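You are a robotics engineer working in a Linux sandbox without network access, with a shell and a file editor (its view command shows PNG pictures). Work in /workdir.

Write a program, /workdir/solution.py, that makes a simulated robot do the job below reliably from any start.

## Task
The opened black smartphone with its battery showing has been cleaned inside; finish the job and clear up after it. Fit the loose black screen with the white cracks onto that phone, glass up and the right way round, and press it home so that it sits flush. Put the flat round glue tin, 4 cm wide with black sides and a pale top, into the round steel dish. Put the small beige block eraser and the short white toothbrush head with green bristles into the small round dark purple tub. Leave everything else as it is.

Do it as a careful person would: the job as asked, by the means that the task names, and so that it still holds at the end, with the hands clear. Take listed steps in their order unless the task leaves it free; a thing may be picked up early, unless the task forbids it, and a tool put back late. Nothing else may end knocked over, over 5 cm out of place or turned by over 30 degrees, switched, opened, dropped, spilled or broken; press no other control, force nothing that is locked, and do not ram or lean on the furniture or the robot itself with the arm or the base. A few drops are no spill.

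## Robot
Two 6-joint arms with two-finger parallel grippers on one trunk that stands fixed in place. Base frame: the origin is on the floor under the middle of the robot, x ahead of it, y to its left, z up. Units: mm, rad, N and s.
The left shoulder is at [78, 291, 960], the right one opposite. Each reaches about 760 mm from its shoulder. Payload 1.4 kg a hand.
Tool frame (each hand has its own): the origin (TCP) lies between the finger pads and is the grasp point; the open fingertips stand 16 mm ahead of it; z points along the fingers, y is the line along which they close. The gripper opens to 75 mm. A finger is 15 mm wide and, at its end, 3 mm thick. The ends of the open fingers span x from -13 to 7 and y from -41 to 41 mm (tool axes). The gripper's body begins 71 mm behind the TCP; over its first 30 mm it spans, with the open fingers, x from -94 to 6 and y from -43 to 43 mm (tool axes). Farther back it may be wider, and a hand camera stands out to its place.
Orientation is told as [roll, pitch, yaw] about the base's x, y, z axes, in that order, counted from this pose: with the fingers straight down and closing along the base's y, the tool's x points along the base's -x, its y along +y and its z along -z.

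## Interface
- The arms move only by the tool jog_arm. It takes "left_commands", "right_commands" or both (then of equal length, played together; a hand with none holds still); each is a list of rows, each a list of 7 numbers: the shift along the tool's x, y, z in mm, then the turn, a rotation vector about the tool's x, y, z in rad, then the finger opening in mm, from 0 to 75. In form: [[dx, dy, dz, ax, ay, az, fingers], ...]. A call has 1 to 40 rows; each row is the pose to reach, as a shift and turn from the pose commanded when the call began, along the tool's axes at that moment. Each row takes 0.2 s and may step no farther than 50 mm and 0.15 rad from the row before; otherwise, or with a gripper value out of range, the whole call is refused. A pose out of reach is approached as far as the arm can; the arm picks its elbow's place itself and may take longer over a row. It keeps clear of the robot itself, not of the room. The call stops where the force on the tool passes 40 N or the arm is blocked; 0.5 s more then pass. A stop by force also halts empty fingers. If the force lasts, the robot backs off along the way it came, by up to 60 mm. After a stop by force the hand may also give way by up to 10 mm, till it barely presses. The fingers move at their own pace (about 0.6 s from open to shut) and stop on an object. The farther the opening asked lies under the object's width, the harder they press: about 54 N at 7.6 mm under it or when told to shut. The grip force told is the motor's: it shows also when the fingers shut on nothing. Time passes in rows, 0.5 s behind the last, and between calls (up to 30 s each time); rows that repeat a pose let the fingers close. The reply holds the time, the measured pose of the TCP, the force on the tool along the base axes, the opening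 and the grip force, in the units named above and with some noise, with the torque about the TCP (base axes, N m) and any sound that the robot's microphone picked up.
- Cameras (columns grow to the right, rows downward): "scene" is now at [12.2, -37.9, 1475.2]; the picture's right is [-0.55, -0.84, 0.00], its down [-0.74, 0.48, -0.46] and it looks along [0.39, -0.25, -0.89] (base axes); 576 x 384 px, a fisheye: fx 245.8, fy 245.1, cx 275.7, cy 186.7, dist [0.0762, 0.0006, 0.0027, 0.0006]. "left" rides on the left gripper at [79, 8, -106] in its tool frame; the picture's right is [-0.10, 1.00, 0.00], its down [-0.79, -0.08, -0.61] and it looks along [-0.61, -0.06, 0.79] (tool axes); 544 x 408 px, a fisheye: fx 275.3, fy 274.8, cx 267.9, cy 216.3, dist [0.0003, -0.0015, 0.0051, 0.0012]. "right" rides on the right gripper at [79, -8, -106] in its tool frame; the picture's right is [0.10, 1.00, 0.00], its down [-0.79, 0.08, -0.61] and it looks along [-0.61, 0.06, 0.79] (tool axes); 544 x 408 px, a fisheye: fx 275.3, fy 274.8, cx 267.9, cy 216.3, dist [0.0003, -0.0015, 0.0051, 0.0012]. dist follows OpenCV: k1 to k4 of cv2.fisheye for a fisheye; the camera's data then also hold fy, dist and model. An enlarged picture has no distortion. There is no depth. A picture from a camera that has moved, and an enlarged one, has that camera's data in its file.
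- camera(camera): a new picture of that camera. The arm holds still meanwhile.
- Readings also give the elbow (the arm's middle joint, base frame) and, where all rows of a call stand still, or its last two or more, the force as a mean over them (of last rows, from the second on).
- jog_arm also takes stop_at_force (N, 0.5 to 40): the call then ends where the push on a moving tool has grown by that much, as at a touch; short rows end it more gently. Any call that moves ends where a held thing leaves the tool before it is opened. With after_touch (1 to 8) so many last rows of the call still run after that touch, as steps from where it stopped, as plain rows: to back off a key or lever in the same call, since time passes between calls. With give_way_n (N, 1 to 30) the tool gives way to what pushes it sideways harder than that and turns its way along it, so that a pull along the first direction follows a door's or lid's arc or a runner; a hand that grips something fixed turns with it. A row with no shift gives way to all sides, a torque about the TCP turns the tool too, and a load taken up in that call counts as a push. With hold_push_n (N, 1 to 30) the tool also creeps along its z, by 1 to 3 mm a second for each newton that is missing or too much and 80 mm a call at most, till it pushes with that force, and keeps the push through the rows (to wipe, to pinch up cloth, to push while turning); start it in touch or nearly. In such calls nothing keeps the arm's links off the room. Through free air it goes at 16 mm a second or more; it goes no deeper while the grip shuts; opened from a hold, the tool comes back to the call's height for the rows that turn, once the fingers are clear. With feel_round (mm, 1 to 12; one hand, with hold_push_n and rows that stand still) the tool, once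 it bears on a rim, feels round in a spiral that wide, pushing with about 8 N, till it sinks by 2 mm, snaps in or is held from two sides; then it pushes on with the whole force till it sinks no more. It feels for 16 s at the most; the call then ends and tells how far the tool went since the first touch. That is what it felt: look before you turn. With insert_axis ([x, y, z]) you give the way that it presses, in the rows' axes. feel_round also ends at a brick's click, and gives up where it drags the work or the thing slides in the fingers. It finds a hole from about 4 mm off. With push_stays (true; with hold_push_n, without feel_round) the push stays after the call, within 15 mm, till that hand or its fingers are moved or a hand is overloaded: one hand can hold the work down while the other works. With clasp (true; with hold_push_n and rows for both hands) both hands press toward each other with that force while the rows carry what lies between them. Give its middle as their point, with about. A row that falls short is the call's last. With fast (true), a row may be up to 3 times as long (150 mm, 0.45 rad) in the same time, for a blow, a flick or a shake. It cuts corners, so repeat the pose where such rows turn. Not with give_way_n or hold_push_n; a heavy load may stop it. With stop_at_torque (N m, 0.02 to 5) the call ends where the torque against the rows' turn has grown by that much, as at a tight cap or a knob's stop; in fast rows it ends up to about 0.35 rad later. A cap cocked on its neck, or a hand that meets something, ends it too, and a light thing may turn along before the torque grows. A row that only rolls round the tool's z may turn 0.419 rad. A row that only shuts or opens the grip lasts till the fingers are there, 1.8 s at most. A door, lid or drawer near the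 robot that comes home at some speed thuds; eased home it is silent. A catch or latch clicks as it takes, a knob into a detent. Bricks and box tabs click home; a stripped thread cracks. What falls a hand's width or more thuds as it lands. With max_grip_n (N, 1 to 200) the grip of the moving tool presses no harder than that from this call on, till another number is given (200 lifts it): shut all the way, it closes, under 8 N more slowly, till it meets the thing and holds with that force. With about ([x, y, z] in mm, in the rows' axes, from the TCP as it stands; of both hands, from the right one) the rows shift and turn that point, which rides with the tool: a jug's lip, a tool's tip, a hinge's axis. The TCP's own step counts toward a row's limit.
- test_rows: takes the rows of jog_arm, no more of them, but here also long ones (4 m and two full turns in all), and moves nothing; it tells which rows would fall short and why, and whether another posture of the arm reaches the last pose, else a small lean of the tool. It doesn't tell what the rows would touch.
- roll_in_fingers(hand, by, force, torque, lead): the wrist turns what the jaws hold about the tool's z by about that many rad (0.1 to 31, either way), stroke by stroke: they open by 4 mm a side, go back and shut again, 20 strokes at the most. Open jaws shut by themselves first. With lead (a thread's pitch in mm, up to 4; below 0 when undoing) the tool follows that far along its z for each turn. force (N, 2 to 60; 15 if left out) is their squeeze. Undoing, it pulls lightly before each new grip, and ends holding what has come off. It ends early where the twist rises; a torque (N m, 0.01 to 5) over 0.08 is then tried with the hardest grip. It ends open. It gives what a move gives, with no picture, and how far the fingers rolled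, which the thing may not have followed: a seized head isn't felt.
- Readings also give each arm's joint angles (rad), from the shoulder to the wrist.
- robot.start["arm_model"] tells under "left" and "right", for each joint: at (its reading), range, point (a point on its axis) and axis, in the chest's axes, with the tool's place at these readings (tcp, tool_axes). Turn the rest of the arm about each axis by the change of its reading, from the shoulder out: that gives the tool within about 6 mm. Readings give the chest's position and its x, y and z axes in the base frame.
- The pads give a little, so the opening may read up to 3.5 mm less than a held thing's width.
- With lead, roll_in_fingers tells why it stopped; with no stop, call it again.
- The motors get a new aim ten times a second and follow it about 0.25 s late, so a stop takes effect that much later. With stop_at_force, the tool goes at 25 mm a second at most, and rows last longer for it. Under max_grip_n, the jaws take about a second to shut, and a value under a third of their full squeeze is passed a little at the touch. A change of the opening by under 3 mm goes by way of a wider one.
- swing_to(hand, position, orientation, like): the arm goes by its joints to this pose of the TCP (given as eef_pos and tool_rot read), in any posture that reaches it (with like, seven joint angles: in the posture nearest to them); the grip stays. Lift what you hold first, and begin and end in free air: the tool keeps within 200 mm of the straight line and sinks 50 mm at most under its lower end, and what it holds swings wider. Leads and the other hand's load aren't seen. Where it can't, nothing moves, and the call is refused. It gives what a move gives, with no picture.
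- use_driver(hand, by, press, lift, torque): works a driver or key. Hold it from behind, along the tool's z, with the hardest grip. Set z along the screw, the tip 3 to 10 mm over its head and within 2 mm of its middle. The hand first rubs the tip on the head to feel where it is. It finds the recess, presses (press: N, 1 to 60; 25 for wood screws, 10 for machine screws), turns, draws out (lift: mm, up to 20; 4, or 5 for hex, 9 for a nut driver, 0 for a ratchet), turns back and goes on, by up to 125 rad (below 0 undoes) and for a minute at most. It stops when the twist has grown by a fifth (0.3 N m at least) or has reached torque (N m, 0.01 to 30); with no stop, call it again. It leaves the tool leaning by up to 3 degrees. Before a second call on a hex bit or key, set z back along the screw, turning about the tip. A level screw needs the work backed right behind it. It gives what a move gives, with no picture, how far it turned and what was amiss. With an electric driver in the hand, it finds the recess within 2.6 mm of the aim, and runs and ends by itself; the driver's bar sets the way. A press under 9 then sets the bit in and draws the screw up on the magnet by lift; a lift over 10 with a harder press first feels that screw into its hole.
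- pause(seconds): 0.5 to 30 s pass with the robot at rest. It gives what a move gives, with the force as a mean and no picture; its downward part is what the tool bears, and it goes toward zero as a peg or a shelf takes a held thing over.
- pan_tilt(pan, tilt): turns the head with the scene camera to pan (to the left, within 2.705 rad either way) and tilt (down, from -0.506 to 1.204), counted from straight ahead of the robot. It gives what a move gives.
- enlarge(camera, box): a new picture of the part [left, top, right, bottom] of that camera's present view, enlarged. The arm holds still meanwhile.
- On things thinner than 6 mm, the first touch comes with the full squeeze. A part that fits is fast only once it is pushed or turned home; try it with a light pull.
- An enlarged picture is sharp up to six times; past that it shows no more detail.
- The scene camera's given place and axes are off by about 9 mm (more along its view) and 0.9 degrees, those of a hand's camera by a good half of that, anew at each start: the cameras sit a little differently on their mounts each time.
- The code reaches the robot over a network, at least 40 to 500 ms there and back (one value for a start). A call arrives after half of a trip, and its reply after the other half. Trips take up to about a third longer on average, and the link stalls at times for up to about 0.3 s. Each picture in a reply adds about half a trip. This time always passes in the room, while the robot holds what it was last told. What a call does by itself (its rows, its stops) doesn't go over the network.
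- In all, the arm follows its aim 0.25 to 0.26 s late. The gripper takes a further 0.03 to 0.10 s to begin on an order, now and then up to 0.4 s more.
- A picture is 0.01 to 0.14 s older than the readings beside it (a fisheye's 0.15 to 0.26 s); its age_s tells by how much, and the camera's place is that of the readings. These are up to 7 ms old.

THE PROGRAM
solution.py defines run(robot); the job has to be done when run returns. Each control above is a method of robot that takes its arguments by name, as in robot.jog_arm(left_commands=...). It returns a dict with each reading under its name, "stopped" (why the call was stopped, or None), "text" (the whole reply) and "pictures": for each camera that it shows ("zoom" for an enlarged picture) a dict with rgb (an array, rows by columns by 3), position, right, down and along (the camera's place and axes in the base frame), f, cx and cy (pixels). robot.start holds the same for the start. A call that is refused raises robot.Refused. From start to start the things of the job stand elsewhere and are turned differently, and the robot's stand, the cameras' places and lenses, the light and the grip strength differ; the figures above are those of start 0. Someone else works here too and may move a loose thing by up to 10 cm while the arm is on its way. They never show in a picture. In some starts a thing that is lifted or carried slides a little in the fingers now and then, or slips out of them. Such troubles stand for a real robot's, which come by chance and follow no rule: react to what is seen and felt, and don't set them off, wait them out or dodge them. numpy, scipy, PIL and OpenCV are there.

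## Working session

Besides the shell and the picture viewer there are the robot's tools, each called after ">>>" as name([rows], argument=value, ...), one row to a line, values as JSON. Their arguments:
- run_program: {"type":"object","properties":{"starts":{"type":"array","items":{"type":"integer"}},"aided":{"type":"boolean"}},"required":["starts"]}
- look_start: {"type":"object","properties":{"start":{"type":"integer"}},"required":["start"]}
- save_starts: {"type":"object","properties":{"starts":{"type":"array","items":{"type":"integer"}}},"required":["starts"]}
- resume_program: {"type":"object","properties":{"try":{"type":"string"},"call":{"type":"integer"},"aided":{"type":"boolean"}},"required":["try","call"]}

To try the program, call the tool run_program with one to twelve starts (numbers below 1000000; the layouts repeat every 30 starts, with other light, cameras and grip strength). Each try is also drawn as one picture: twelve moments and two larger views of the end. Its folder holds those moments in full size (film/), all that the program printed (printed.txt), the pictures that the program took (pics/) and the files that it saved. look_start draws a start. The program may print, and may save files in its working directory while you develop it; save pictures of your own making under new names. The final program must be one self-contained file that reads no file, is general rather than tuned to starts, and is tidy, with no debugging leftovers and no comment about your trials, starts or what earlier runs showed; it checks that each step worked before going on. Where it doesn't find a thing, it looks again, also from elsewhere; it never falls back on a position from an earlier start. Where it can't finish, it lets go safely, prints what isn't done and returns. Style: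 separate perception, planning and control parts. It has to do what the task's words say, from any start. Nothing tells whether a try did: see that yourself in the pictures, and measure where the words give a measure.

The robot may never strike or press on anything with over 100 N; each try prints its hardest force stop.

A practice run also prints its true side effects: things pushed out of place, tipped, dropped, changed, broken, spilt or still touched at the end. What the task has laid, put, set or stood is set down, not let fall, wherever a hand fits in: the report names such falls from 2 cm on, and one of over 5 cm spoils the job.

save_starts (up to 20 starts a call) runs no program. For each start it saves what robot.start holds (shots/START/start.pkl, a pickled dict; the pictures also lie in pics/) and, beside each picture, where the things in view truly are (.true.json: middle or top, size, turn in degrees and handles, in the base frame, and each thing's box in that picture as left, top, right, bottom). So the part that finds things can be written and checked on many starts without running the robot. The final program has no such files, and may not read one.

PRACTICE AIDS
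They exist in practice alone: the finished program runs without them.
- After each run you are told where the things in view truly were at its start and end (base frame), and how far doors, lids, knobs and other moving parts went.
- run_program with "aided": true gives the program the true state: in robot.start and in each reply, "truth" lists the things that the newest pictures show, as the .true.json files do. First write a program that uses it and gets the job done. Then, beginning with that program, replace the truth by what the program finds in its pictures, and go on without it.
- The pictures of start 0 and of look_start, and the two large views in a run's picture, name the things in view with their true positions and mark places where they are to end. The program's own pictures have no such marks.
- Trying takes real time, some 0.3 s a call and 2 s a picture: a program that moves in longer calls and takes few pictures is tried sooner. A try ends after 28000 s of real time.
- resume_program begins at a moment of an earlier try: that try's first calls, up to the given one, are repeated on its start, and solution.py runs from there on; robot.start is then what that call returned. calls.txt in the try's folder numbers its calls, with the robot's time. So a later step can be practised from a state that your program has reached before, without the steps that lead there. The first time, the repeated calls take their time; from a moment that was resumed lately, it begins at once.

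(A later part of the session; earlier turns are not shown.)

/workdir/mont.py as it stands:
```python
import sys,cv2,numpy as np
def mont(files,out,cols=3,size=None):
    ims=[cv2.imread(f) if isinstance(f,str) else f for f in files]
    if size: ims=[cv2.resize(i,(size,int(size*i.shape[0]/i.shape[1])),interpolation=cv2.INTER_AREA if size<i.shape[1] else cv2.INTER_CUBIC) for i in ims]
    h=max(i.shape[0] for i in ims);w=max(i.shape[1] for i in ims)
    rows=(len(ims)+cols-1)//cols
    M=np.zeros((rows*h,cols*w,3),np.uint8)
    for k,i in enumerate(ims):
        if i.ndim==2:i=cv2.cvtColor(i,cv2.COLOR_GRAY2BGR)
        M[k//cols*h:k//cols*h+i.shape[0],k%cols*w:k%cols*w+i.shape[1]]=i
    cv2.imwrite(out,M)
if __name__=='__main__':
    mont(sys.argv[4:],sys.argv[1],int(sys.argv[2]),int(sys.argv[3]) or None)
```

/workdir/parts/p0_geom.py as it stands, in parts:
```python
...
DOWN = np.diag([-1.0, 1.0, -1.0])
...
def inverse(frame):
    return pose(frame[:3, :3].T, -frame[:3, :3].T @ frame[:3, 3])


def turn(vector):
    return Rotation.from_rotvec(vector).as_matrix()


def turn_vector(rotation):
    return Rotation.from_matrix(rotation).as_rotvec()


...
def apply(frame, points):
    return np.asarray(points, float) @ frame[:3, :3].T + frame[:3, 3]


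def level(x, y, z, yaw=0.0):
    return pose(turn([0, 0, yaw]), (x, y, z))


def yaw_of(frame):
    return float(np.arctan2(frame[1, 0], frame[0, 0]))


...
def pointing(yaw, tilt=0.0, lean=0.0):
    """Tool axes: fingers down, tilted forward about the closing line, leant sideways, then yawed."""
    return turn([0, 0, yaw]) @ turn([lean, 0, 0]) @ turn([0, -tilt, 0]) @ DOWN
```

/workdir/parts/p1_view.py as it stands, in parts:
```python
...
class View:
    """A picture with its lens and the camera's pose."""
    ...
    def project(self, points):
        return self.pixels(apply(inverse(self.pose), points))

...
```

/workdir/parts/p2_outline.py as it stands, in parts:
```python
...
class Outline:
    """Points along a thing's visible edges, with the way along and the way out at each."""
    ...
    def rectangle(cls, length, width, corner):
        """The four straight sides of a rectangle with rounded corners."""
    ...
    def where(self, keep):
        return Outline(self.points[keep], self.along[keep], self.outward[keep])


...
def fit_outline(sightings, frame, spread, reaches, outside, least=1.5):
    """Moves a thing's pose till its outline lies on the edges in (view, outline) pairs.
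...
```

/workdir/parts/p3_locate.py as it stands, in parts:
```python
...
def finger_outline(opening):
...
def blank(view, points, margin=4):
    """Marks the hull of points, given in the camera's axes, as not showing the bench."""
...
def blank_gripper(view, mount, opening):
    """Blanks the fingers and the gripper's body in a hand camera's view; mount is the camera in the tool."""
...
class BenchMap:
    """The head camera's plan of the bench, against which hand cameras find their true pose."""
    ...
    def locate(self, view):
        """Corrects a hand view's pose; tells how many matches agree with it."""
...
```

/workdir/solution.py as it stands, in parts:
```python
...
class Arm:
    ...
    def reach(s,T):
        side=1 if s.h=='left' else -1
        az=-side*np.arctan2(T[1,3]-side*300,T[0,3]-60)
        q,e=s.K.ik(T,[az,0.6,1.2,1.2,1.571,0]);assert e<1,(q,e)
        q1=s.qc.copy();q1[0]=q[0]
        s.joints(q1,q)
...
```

```bash
cd /workdir
python3 - <<'E'
s=open('parts/p0_geom.py').read()
s=s.replace("return Rotation.from_rotvec(vector).as_matrix()","return cv2.Rodrigues(np.asarray(vector, float))[0]")
open('parts/p0_geom.py','w').write(s)
E
cat > parts/p5_arm.py <<'E'


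# ======================================================================
# Planning: the arm's reach
# ======================================================================

class Arm:
    """Kinematics of one arm, from the model that the robot gives at the start."""

    def __init__(self, start, side):
        model = start["arm_model"][side]
        self.used = [i for i, (low, high) in enumerate(model["range"]) if high > low]
        chest = pose(Rotation.from_matrix(np.array(start["chest axes"]).T).as_matrix(), start["chest position"])
        self.at = np.array(model["at"])[self.used]
        self.limits = np.array(model["range"])[self.used]
        self.points = apply(chest, np.array(model["point"])[self.used])
        axes = np.array(model["axis"])[self.used] @ chest[:3, :3].T
        self.axes = axes / np.linalg.norm(axes, axis=1, keepdims=True)
        self.tool = chest @ pose(Rotation.from_matrix(np.array(model["tool_axes"]).T).as_matrix(), model["tcp"])

    def _chain(self, joints):
        rotation, shift, axes, points = np.eye(3), np.zeros(3), [], []
        for axis, point, angle in zip(self.axes, self.points, joints - self.at):
            axes.append(rotation @ axis)
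            points.append(rotation @ point + shift)
            rotation = rotation @ turn(axis * angle)
            shift = points[-1] - rotation @ point
        return pose(rotation, shift) @ self.tool, np.array(axes), np.array(points)

    def forward(self, joints):
        return self._chain(joints)[0]

    def solve(self, goal, seed=None):
        """Joint angles for a tool pose, and how far they fall short of it in mm."""
        if seed is None:
            away = goal[:3, 3] - self.points[0]
            seed = [np.arctan2(away[1], away[0]) * self.axes[0, 2], 0.7, 1.3, 1.0, np.pi / 2, 0.0]
        joints, short = np.array(seed, float), np.inf
        for _ in range(40):
            frame, axes, points = self._chain(joints)
            miss = np.r_[goal[:3, 3] - frame[:3, 3], 200 * turn_vector(goal[:3, :3] @ frame[:3, :3].T)]
            short, before = np.linalg.norm(miss), short
            if short < 0.005 or abs(before - short) < 1e-3 * short:
                break
            jacobian = np.vstack([np.cross(axes, frame[:3, 3] - points).T, 200 * axes.T])
            change = np.linalg.solve(jacobian.T @ jacobian + 16 * np.eye(6), jacobian.T @ miss)
            joints = np.clip(joints + change * min(1, 0.4 / np.abs(change).max()), *self.limits.T)
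        return joints, short

    def ease(self, goal):
        """How far the joints stay from their ends at a pose, in rad; below 0 if it is out of reach."""
        joints, short = self.solve(goal)
        if short > 0.5:
            return -1.0
        room = np.minimum(joints - self.limits[:, 0], self.limits[:, 1] - joints)
        return float(np.min(room / [1, 1, 2.5, 1, 1, 1]))
E
cat > parts/p7_hand.py <<'E'


# ======================================================================
# Control: one hand
# ======================================================================

OPEN = 75.0


class Halted(Exception):
    """A move ended early, because something was in the way or a held thing was lost."""


class Hand:
    """Moves one hand in the map's frame, making up for its joints' friction and its readings' errors."""

    SLACK = np.array([3.0, 11.0, 7.0, 4.0, 4.0, 7.0]) / 1000
    PARKED = np.array([0.0, -0.35, 1.40, 1.35, np.pi / 2, 0.0])

    def __init__(self, robot, side):
        self.robot, self.side = robot, side
        self.arm = Arm(robot.start, side)
        self.reply = robot.start
        self.opening = OPEN
        self.command = self.joints()
        self.sag = np.zeros(6)
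        self.shift, self.twist = np.zeros(3), np.eye(3)
        self.mount = inverse(self.reading()) @ View(robot.start["pictures"][side]).pose

    def reading(self):
        rotation = Rotation.from_euler("xyz", self.reply[self.side + "_tool_rot"]).as_matrix() @ DOWN
        return pose(rotation, self.reply[self.side + "_eef_pos"])

    def joints(self):
        return self.arm.solve(self.reading(), np.array(self.reply[self.side + "_joint angles"])[self.arm.used])[0]

    def width(self):
        return self.reply[self.side + "_width"]

    def pose(self):
        reading = self.reading()
        return pose(self.twist @ reading[:3, :3], reading[:3, 3] + self.shift)

    def as_read(self, goal):
        return pose(self.twist.T @ goal[:3, :3], goal[:3, 3] - self.shift)

    def is_at(self, true_pose):
        """Takes note of where the tool has been seen to be."""
        reading = self.reading()
        self.shift = true_pose[:3, 3] - reading[:3, 3]
        self.twist = true_pose[:3, :3] @ reading[:3, :3].T

    def _play(self, commands, **options):
        """Sends joint commands as rows, one for each."""
        for first in range(0, len(commands), 40):
            part = commands[first:first + 40]
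            origin = inverse(self.arm.forward(self.command))
            frames = [origin @ self.arm.forward(joints) for joints in part]
            rows = [[*map(float, f[:3, 3]), *map(float, turn_vector(f[:3, :3])), float(self.opening)] for f in frames]
            self.reply = self.robot.jog_arm(**{self.side + "_commands": rows}, **options)
            self.command = part[-1]
            TRACE(self)
            if self.reply["stopped"]:
                self.command = self.joints() + self.sag
                raise Halted(str(self.reply["stopped"]))

    def _follow(self, path, learn=True):
        """Runs along joint angles, leading each joint by its slack in the way that it turns."""
        start = self.joints()
        lead, commands = self.command - start - self.sag, []
        for before, joints in zip([start] + path, path):
            lead = np.clip(lead + 4 * (joints - before), np.minimum(lead, -self.SLACK), np.maximum(lead, self.SLACK))
            lead = np.where(np.abs(joints - start) > 0.03, np.clip(lead, -self.SLACK, self.SLACK), lead)
            commands.append(np.clip(joints + self.sag + lead, *self.arm.limits.T))
        self._play(self._in_rows(commands + commands[-1:]))
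        if learn:
            end = self.joints()
            miss = np.clip(self.command - end - self.sag - np.sign(end - start) * self.SLACK, -0.02, 0.02)
            self.sag += np.where(np.abs(end - start) > 0.01, 0.5 * miss, 0)

    def _in_rows(self, commands):
        """Fills in commands so that no row steps too far."""
        rows = []
        for before, after in zip([self.command] + commands, commands):
            gap = inverse(self.arm.forward(before)) @ self.arm.forward(after)
            count = int(max(np.linalg.norm(gap[:3, 3]) / 42, np.linalg.norm(turn_vector(gap[:3, :3])) / 0.125)) + 1
            rows += [before + (after - before) * (i + 1) / count for i in range(count)]
        return rows

    @staticmethod
    def _eased(count):
        return (1 - np.cos(np.pi * np.arange(1, count + 1) / count)) / 2

    def move(self, goal, pace=25.0, learn=True):
        """Goes straight to a pose, at about pace mm a row."""
        start, goal = self.reading(), self.as_read(goal)
        shift, spin = goal[:3, 3] - start[:3, 3], turn_vector(goal[:3, :3] @ start[:3, :3].T)
        count = int(max(np.linalg.norm(shift), 300 * np.linalg.norm(spin)) / pace) + 2
        path, joints = [], self.joints()
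        for part in self._eased(count):
            joints, short = self.arm.solve(pose(turn(spin * part) @ start[:3, :3], start[:3, 3] + shift * part), joints)
            if short > 15:
                raise Halted("out of reach")
            path.append(joints)
        self._follow(path, learn)

    def miss(self, goal):
        """How far the tool is from a pose, as a shift and turn in the goal's axes."""
        gap = inverse(goal) @ self.pose()
        return np.r_[gap[:3, 3], turn_vector(gap[:3, :3])]

    def settle(self, goal, within=0.7, pace=25.0, tries=4):
        """Goes to a pose and corrects till the readings agree with it."""
        for _ in range(tries):
            self.move(goal, pace)
            miss = self.miss(goal)
            if np.linalg.norm(miss[:3]) < within and np.linalg.norm(miss[3:]) < within / 60:
                return

    def swing(self, *postures):
        """Goes by the joints through postures, in free air."""
        path, start = [], self.joints()
        for posture in postures:
            count = int(np.abs(posture - start).max() / 0.06) + 2
            path += [start + (posture - start) * part for part in self._eased(count)]
            start = posture
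        self._follow(path)

    def fingers(self, opening, force=None, rows=3):
        self.opening = opening
        self._play([self.command] * rows, **({} if force is None else {"max_grip_n": force}))

    def park(self):
        """Draws the hand up and back to its shoulder, then turns the arm straight ahead."""
        self.swing(np.r_[self.joints()[0], self.PARKED[1:]], self.PARKED)

    def reach_out(self, goal):
        """Leaves the parked posture for a pose above the bench."""
        joints = self.arm.solve(self.as_read(goal))[0]
        self.swing(np.r_[joints[0], self.PARKED[1:]], joints)

    def picture(self):
        return self._placed(self.robot.camera(camera=self.side)["pictures"][self.side])

    def enlarged(self, wide, points, margin=12):
        """An enlarged picture of the part of a wide view that shows some points."""
        view = self._placed(enlarge(self.robot, self.side, wide, points, margin))
        view.pose = wide.pose.copy()
        return view

    def _placed(self, picture):
        view = View(picture)
        view.pose = self.pose() @ self.mount
        return view

    def calibrate(self):
        """Finds where the camera sits on the hand from the outline of its fingers."""
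        sightings = []
        for opening in (36.0, OPEN):
            self.fingers(opening, rows=4)
            view = View(self.robot.enlarge(camera=self.side, box=[150, 130, 390, 370])["pictures"]["zoom"])
            view.pose = self.mount
            sightings.append((view, finger_outline(opening)))
        spread = np.array([5, 5, 5, 0.007, 0.007, 0.007])
        tool, share = fit_outline(sightings, np.eye(4), spread, (14, 8, 4, 2, 1), brightness)
        self.mount = inverse(tool) @ self.mount
        KEEP('fing', self.side, sightings, share)
        return share


def enlarge(robot, camera, wide, points, margin):
    pixels = wide.project(points)
    height, width = wide.usable.shape
    half = min(np.ptp(pixels, axis=0).max() / 2 + margin, height / 2)
    u, v = np.clip((pixels.min(axis=0) + pixels.max(axis=0)) / 2, half, [width - half, height - half])
    box = [int(u - half), int(v - half), int(u + half), int(v + half)]
    return robot.enlarge(camera=camera, box=box)["pictures"]["zoom"]
E
cat > parts/x_debug.py <<'E'


import pickle
np.set_printoptions(precision=2,suppress=True,linewidth=200)
LOG=[];JOINTS=[]
def KEEP(*a):
    import copy
    LOG.append(copy.deepcopy(a))
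def TRACE(h):
    r=h.reply
    JOINTS.append((h.side,h.command.copy(),h.joints(),h.sag.copy(),r[h.side+'_ft_force']))
    extra=[l for l in r['text'].split('\n') if not l.startswith(('clock','left_','right_','chest','head pan')) and 'joints allow' not in l]
    if extra or r['stopped']: print('!!',r['clock'],r['stopped'],extra)
def DUMP():
    pickle.dump((LOG,JOINTS),open('log.pkl','wb'))
def six(T): return np.r_[T[:3,3],np.degrees(turn_vector(T[:3,:3]))]
def truth(r,*names):
    return [(t['name'],t.get('centre'),t.get('yaw'),t.get('tilt'),t.get('foot_top_z')) for t in r.get('truth',[]) if t['name'] in names]
E
cat > parts/e5.py <<'E'
def box_outline(frame,eye,L,W,H,c):
    o=Outline.rectangle(L,W,c);e=apply(inverse(frame),eye)
    o.points[np.sum((e-o.points)*o.outward,1)>0,2]=-H
    return o
def fitbox(vs,P,dims,spread,reaches):
    return fit_outline([(v,box_outline(P,v.pose[:3,3],*dims)) for v in vs],P,np.array(spread),reaches,cyanness)
PHD=(158,72,7,10);SCD=(156,70,1,10)
def corners(P,L,W): return apply(P,[(a*L/2,b*W/2,0) for a in(-1,1) for b in(-1,1)])
def run(robot):
    try: run2(robot)
    finally: DUMP()
def run2(robot):
    hands={s:Hand(robot,s) for s in ('left','right')}
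    for h in hands.values():
        T=h.pose();T[0,3]=min(T[0,3],200);h.move(T);h.park();print('calib',h.calibrate(),h.mount[:3,3])
    robot.pan_tilt(pan=0.0,tilt=1.0)
    r=robot.camera(camera='scene');wide=View(r['pictures']['scene'])
    tr={t['name']:t for t in r['truth']}
    tiles=[View(enlarge(robot,'scene',wide,[X],50)) for X in [(400,110,763),(400,-110,763),(610,110,763),(610,-110,763)]]
    c=tr['cracked phone']['centre']
    P,sh=fitbox(tiles,level(c[0],c[1],770,np.radians(87)),PHD,[15,15,1e-3,1e-5,1e-5,.1],(25,18,10,5,2))
    P1,sh=fitbox(tiles,P,PHD,[10,10,10,.015,.015,.1],(2,1.5,1))
    fix=level(*P1[:2,3],770,yaw_of(P1))@inverse(P1);P=fix@P1
    for t in tiles:t.pose=fix@t.pose
    KEEP('tiles',tiles);print('phone',six(P),sh)
    M=BenchMap(tiles,(510,0),(230,260))
    S=level(P[0,3]-76,P[1,3]+4,766,yaw_of(P)+0.017)
    h=hands['right']
    def look(pts,held=None):
        v=h.picture();z=h.enlarged(v,pts)
        for w in (v,z): blank_gripper(w,h.mount,h.width())
        import copy
        u=copy.deepcopy(v)
        if held is not None: blank(u,apply(inverse(h.mount)@held,[(a*80,b*37,0) for a in(-1,1) for b in(-1,1)]))
        n=M.locate(u);v.pose=z.pose=u.pose;h.is_at(v.pose@inverse(h.mount));KEEP('look',v,z,h.pose(),h.reply.get('truth'))
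        print('  look',n,'shift',h.shift,'twist',np.degrees(turn_vector(h.twist)))
        return v,z
    def over(F,dz,dx=0,dy=0,tilt=0):
        return F@pose(pointing(0,tilt),(dx,dy,dz+16))
    h.reach_out(over(S,80,0,-30))
    v,z=look(np.vstack([corners(P,158,72),corners(S,156,70)]))
    P,sh=fitbox([v,z],P,PHD,[5,5,2,.02,.02,.05],(6,3,1.5,1));print('phone',six(P),sh)
    S,sh=fitbox([v,z],S,SCD,[5,5,2,.02,.02,.05],(6,3,1.5,1));print('screen',six(S),sh)
    for i in range(3):
        G=over(level(*S[:3,3],yaw_of(S)),9,0,1.5)
        h.settle(G,0.5)
        v,z=look(corners(S,120,90))
        P,sh=fitbox([v,z],P,PHD,[5,5,2,.02,.02,.05],(3,1.5,1));print('phone',six(P),sh)
        S,sh=fitbox([v,z],S,SCD,[5,5,2,.02,.02,.05],(3,1.5,1));print('screen',six(S),sh)
        G=over(level(*S[:3,3],yaw_of(S)),9,0,1.5);m=h.miss(G);print('miss',m[:3],np.degrees(m[3:]))
        if abs(m[1])<0.5 and np.abs(m[3:]).max()<0.01:break
    S0=level(*S[:3,3],yaw_of(S))
    for dz,dy in ((2,1.5),(-2,0.8),(-4.5,0.8)):
        h.move(over(S0,dz,0,dy),3,learn=False);m=h.miss(over(S0,dz,0,dy));print('down',dz,m[:3],np.degrees(m[3:]),h.reply['right_ft_force'])
    v,z=look(corners(S,120,90));print(six(inverse(S0)@h.pose()@pose(DOWN,(0,0,16))))
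    h.fingers(0,force=20,rows=6);print('width',h.width(),h.reply['right_grasp_force'],truth(h.reply,'cracked phone','cracked screen'))
    T=h.pose();H=inverse(T)@S;T[2,3]+=18;h.move(T,4,learn=False);print('width',h.width(),truth(h.reply,'cracked phone','cracked screen'))
    v,z=look(corners(h.pose()@H,140,90),H)
    P,sh=fitbox([v],P,PHD,[5,5,2,.02,.02,.05],(4,2,1));print('phone',six(P),sh)
    S,sh=fitbox([v,z],h.pose()@H,SCD,[5,5,2,.05,.05,.05],(4,2,1));H=inverse(h.pose())@S;print('held',H[:3,3],np.degrees(turn_vector(DOWN@H[:3,:3])),sh)
    P0=level(*P[:3,3],yaw_of(P))
    for dz in (10,4):
        G=P0@pose(None,(0,0,dz+1))@inverse(H);h.settle(G,0.5,10)
        v,z=look(corners(h.pose()@H,158,72),H);m=h.miss(G);print('miss',m[:3],np.degrees(m[3:]),truth(h.reply,'cracked phone','cracked screen'))
    for dz in (2,0,-2):
        G=P0@pose(None,(0,0,dz+1))@inverse(H);h.move(G,3,learn=False);m=h.miss(G);print('down',dz,m[:3],np.degrees(m[3:]),h.reply['right_ft_force'],truth(h.reply,'cracked phone','cracked screen'))
    look(corners(P,158,72),H)
    h.fingers(75,rows=4);print(truth(h.reply,'cracked phone','cracked screen'))
    T=h.pose();T[2,3]+=15;h.move(T,4,learn=False)
    v,z=look(corners(P,158,72));print(truth(h.reply,'cracked phone','cracked screen'))
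    for a in(-1,1):
        for b in (-1,1): KEEP('corner',h.enlarged(v,apply(P,[(a*72,b*30,0)]),36))
E
cat > mk.sh <<'E'
#!/bin/bash
cd /workdir; cat parts/p[0-9]*.py parts/x_debug.py "$@" > solution.py; python3 -m py_compile solution.py
E
chmod +x mk.sh; ./mk.sh parts/e5.py
```

```text
(no output)
```

>>> run_program(starts=[0], aided=true)

```text
start 0: the program crashed; ended at 112 s after 71 calls; force stops 0; side effects: none; picture: runs/010_start0/film.png
truly, at the start (base frame, mm): cracked phone middle [459.0, -44.0, 766.0], turned -93.0 degrees; UV glue tin middle [465.0, 95.0, 768.0], turned -90.0 degrees; screw dish top [658.0, 35.0, 784.0], turned -90.0 degrees; rubber eraser middle [581.0, -55.0, 773.0], turned -90.0 degrees; screw tub middle [386.0, 94.0, 781.0], turned 5.0 degrees; toothbrush head middle [523.0, 94.0, 769.0], turned -43.0 degrees; tape wad middle [391.0, 292.0, 761.0], turned -90.0 degrees; abrasive pad middle [408.0, -363.0, 767.0], turned -91.0 degrees; data plug middle [391.0, -330.0, 768.0], turned 165.0 degrees; backlight panel middle [476.0, 225.0, 761.0], turned -177.0 degrees; glue crumb middle [397.0, -269.0, 764.0], turned -90.0 degrees; laminator power switch middle [347.0, 425.0, 809.0], turned to -12.0 degrees (shut -12.0, open 12.0); back film middle [469.0, -346.0, 766.0], turned -90.0 degrees; cracked screen middle [383.0, -40.0, 765.0], turned -92.0 degrees; flux syringe plunger middle [437.0, -290.0, 766.0], slid to 0.0 (shut 0.0, open 19.0); steel tweezers arm middle [463.0, -308.0, 767.0], turned to 3.0 degrees (shut 3.0, open 0.0)
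truly, at the end (base frame, mm): cracked phone middle [455.0, -43.0, 766.0], turned -93.0 degrees; UV glue tin middle [465.0, 95.0, 768.0], turned -90.0 degrees; screw dish top [658.0, 35.0, 784.0], turned -90.0 degrees; rubber eraser middle [581.0, -55.0, 773.0], turned -90.0 degrees; screw tub middle [386.0, 94.0, 781.0], turned 5.0 degrees; toothbrush head middle [523.0, 94.0, 769.0], turned -43.0 degrees; phone battery middle [454.0, -54.0, 766.0], turned -92.0 degrees; cracked screen middle [383.0, -39.0, 765.0], turned -92.0 degrees; plastic disc middle [541.0, -30.0, 763.0], turned -90.0 degrees; eject pin middle [554.0, -47.0, 763.0], turned 100.0 degrees; camera bezel middle [547.0, 4.0, 764.0], turned -90.0 degrees; plastic pry disc middle [570.0, -21.0, 766.0], turned -90.0 degrees; moisture tab middle [571.0, -41.0, 763.0], turned -102.0 degrees; liner strip middle [568.0, -65.0, 763.0], turned -90.0 degrees; memory card middle [561.0, -84.0, 763.0], turned -90.0 degrees; pull tab middle [571.0, -2.0, 763.0], turned -90.0 degrees
truly, parts that move: laminator power switch turns from -12 (shut) to 12 (open) degrees: -12 at the start, -12 to -12 on the way, -12 at the end; flux syringe plunger slides from 0 (shut) to 19 (open) mm: 0 at the start, 0 to 0 on the way, 0 at the end; steel tweezers arm turns from 3 (shut) to 0 (open) degrees: 3 at the start, 3 to 3 on the way, 3 at the end; laminator lid turns from 0 (shut) to 100 (open) degrees: -0 at the start, -0 to -0 on the way, -0 at the end; laminator start button slides from 0 (shut) to 2 (open) mm: -0 at the start, -0 to -0 on the way, -0 at the end; black tweezers arm turns from 3 (shut) to 0 (open) degrees: 3 at the start, 3 to 3 on the way, 3 at the end; glue syringe plunger slides from 0 (shut) to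 19 (open) mm: 0 at the start, 0 to 0 on the way, 0 at the end
.0], -93.0, 0, [763.0, 770.0]), ('cracked screen', [386.0, -40.0, 765.0], -92.0, 1, [763.0, 767.0])]
width 0.0 [('cracked phone', [459.0, -44.0, 766.0], -93.0, 0, [763.0, 770.0]), ('cracked screen', [386.0, -40.0, 765.0], -92.0, 1, [763.0, 767.0])]
  look 109 shift [-5.38 15.12 -7.23] twist [ 1.83 -3.55  3.44]
phone [454.63 -37.16 766.18   0.82  -0.56  87.23] 0.8220338983050848
held [ 0.85 -5.59 15.19] [ 0.8   0.54 -0.6 ] 0.475
  look 90 shift [-5.84 13.6  -2.17] twist [ 1.26 -2.54  3.35]
miss [ 1.99  1.48 -2.87] [-1.05  0.71  0.12] [('cracked phone', [459.0, -44.0, 766.0], -93.0, 0, [763.0, 770.0]), ('cracked screen', [386.0, -40.0, 765.0], -92.0, 1, [763.0, 767.0])]
  look 93 shift [-5.17 12.59 -2.19] twist [ 1.27 -2.7   3.28]
miss [ 1.07 -0.4   0.28] [0.14 0.06 0.05] [('cracked phone', [459.0, -44.0, 766.0], -93.0, 0, [763.0, 770.0]), ('cracked screen', [386.0, -40.0, 765.0], -92.0, 1, [763.0, 767.0])]
down 2 [-0.06 -0.59 -2.  ] [-0.03  0.    0.05] [-4.7, -4.0, 1.1] [('cracked phone', [459.0, -44.0, 766.0], -93.0, 0, [763.0, 770.0]), ('cracked screen', [386.0, -40.0, 765.0], -92.0, 1, [763.0, 767.0])]
down 0 [ 0.05 -0.67 -0.3 ] [ 0.2  -0.11  0.05] [1.4, 0.9, 1.5] [('cracked phone', [459.0, -44.0, 766.0], -93.0, 0, [763.0, 770.0]), ('cracked screen', [386.0, -40.0, 765.0], -92.0, 1, [763.0, 767.0])]
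down -2 [-0.07 -0.7  -2.2 ] [ 0.31 -0.11 -0.01] [-3.2, -2.9, 1.1] [('cracked phone', [459.0, -44.0, 766.0], -93.0, 0, [763.0, 770.0]), ('cracked screen', [386.0, -40.0, 765.0], -92.0, 1, [763.0, 767.0])]
  look 95 shift [-4.73 12.58 -0.86] twist [ 1.03 -2.51  3.21]
[('cracked phone', [455.0, -43.0, 766.0], -93.0, 0, [763.0, 770.0]), ('cracked screen', [383.0, -39.0, 765.0], -92.0, 1, [763.0, 767.0])]
  look 69 shift [ 1.57 12.76 -5.1 ] twist [ 2.72 -1.18  3.24]
[('cracked phone', [455.0, -43.0, 766.0], -93.0, 0, [763.0, 770.0]), ('cracked screen', [383.0, -39.0, 765.0], -92.0, 1, [763.0, 767.0])]
Traceback (most recent call last):
  File "solution.py", line 666, in run
    finally: DUMP()
             ~~~~^^
  File "solution.py", line 652, in DUMP
    pickle.dump((LOG,JOINTS),open('log.pkl','wb'))
    ~~~~~~~~~~~^^^^^^^^^^^^^^^^^^^^^^^^^^^^^^^^^^^
_pickle.PicklingError: Can't pickle <class '<run_path>.View'>: import of module '<run_path>' failed
```

```bash
cd /workdir; ls; ls parts runs; wc -l parts/*.py; cat runs/010_start0/printed.txt | head -150
```

```text
__pycache__
dev.py
mk.sh
mont.py
parts
pics
runs
shots
solution.py
start0
t1.py
t2.py
t3.py
t4.py
t5.py
t6.py
t7.py
tab.py
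v
parts:
base0.py
e1.py
e2.py
e3.py
e4.py
e5.py
p0_geom.py
p1_view.py
p2_outline.py
p3_locate.py
p5_arm.py
p7_hand.py
x_debug.py

runs:
002_start1
004_start0
005_start0
006_start1
007_start0
008_start0
009_start0
009_start25
009_start4
010_start0
  101 parts/base0.py
   21 parts/e1.py
   32 parts/e2.py
   27 parts/e3.py
   36 parts/e4.py
   72 parts/e5.py
   62 parts/p0_geom.py
   89 parts/p1_view.py
  113 parts/p2_outline.py
  140 parts/p3_locate.py
   56 parts/p5_arm.py
  177 parts/p7_hand.py
   18 parts/x_debug.py
  944 total
calib 0.9150141643059491 [  80.37    4.39 -105.72]
calib 0.9072463768115943 [  68.69   -6.75 -103.44]
phone [451.58 -36.62 770.    -0.     0.    86.61] 0.9805699481865285
  look 152 shift [-6.31 16.64 -4.35] twist [ 1.09 -2.94  3.43]
phone [452.93 -36.95 767.48  -1.04  -0.83  86.6 ] 1.0
screen [377.34 -32.98 763.69  -0.2    1.49  88.41] 0.6830357142857143
  look 100 shift [-4.13 14.45 -4.8 ] twist [ 1.21 -2.88  3.2 ]
phone [454.15 -37.06 765.96  -0.69  -0.17  86.27] 0.8820754716981132
screen [377.06 -32.92 763.94   0.62   1.27  88.37] 0.6493827160493827
miss [ 2.3  -2.58  1.34] [-0.17 -0.29  0.11]
  look 101 shift [-4.18 14.23 -4.19] twist [ 1.38 -2.85  3.17]
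phone [454.51 -37.21 765.66  -0.31  -0.28  86.6 ] 0.9248826291079812
screen [377.   -32.98 764.27   0.92   1.46  88.4 ] 0.6350710900473934
miss [-1.31 -1.68 -0.84] [ 0.36 -0.44 -0.06]
  look 89 shift [-4.16 14.28 -4.62] twist [ 1.45 -2.83  3.12]
phone [454.77 -37.18 765.43  -0.13  -0.29  86.54] 0.985
screen [377.21 -32.83 764.21   1.02   1.6   88.32] 0.6398104265402843
miss [-0.98 -0.51  1.53] [-0.06 -0.28 -0.19]
down 2 [0.34 0.15 0.13] [ 0.22  0.   -0.06] [-0.4, -1.8, 3.1]
down -2 [ 1.2  -0.37 -3.77] [ 0.27 -0.01  0.23] [-4.4, -4.0, 2.9]
down -4.5 [-0.28  0.17 -6.17] [-0.18  0.4  -0.04] [-4.3, -4.2, 5.5]
  look 88 shift [-4.27 13.92 -4.04] twist [ 1.27 -3.08  3.16]
[-0.24  1.05  2.25 -0.09  0.57  0.07]
width 0.0 28.1 [('cracked phone', [459.0, -44.0, 766.0], -93.0, 0, [763.0, 770.0]), ('cracked screen', [386.0, -40.0, 765.0], -92.0, 1, [763.0, 767.0])]
width 0.0 [('cracked phone', [459.0, -44.0, 766.0], -93.0, 0, [763.0, 770.0]), ('cracked screen', [386.0, -40.0, 765.0], -92.0, 1, [763.0, 767.0])]
  look 109 shift [-5.38 15.12 -7.23] twist [ 1.83 -3.55  3.44]
phone [454.63 -37.16 766.18   0.82  -0.56  87.23] 0.8220338983050848
held [ 0.85 -5.59 15.19] [ 0.8   0.54 -0.6 ] 0.475
  look 90 shift [-5.84 13.6  -2.17] twist [ 1.26 -2.54  3.35]
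miss [ 1.99  1.48 -2.87] [-1.05  0.71  0.12] [('cracked phone', [459.0, -44.0, 766.0], -93.0, 0, [763.0, 770.0]), ('cracked screen', [386.0, -40.0, 765.0], -92.0, 1, [763.0, 767.0])]
  look 93 shift [-5.17 12.59 -2.19] twist [ 1.27 -2.7   3.28]
miss [ 1.07 -0.4   0.28] [0.14 0.06 0.05] [('cracked phone', [459.0, -44.0, 766.0], -93.0, 0, [763.0, 770.0]), ('cracked screen', [386.0, -40.0, 765.0], -92.0, 1, [763.0, 767.0])]
down 2 [-0.06 -0.59 -2.  ] [-0.03  0.    0.05] [-4.7, -4.0, 1.1] [('cracked phone', [459.0, -44.0, 766.0], -93.0, 0, [763.0, 770.0]), ('cracked screen', [386.0, -40.0, 765.0], -92.0, 1, [763.0, 767.0])]
down 0 [ 0.05 -0.67 -0.3 ] [ 0.2  -0.11  0.05] [1.4, 0.9, 1.5] [('cracked phone', [459.0, -44.0, 766.0], -93.0, 0, [763.0, 770.0]), ('cracked screen', [386.0, -40.0, 765.0], -92.0, 1, [763.0, 767.0])]
down -2 [-0.07 -0.7  -2.2 ] [ 0.31 -0.11 -0.01] [-3.2, -2.9, 1.1] [('cracked phone', [459.0, -44.0, 766.0], -93.0, 0, [763.0, 770.0]), ('cracked screen', [386.0, -40.0, 765.0], -92.0, 1, [763.0, 767.0])]
  look 95 shift [-4.73 12.58 -0.86] twist [ 1.03 -2.51  3.21]
[('cracked phone', [455.0, -43.0, 766.0], -93.0, 0, [763.0, 770.0]), ('cracked screen', [383.0, -39.0, 765.0], -92.0, 1, [763.0, 767.0])]
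  look 69 shift [ 1.57 12.76 -5.1 ] twist [ 2.72 -1.18  3.24]
[('cracked phone', [455.0, -43.0, 766.0], -93.0, 0, [763.0, 770.0]), ('cracked screen', [383.0, -39.0, 765.0], -92.0, 1, [763.0, 767.0])]
Traceback (most recent call last):
  File "solution.py", line 666, in run
    finally: DUMP()
             ~~~~^^
  File "solution.py", line 652, in DUMP
    pickle.dump((LOG,JOINTS),open('log.pkl','wb'))
    ~~~~~~~~~~~^^^^^^^^^^^^^^^^^^^^^^^^^^^^^^^^^^^
_pickle.PicklingError: Can't pickle <class '<run_path>.View'>: import of module '<run_path>' failed
```

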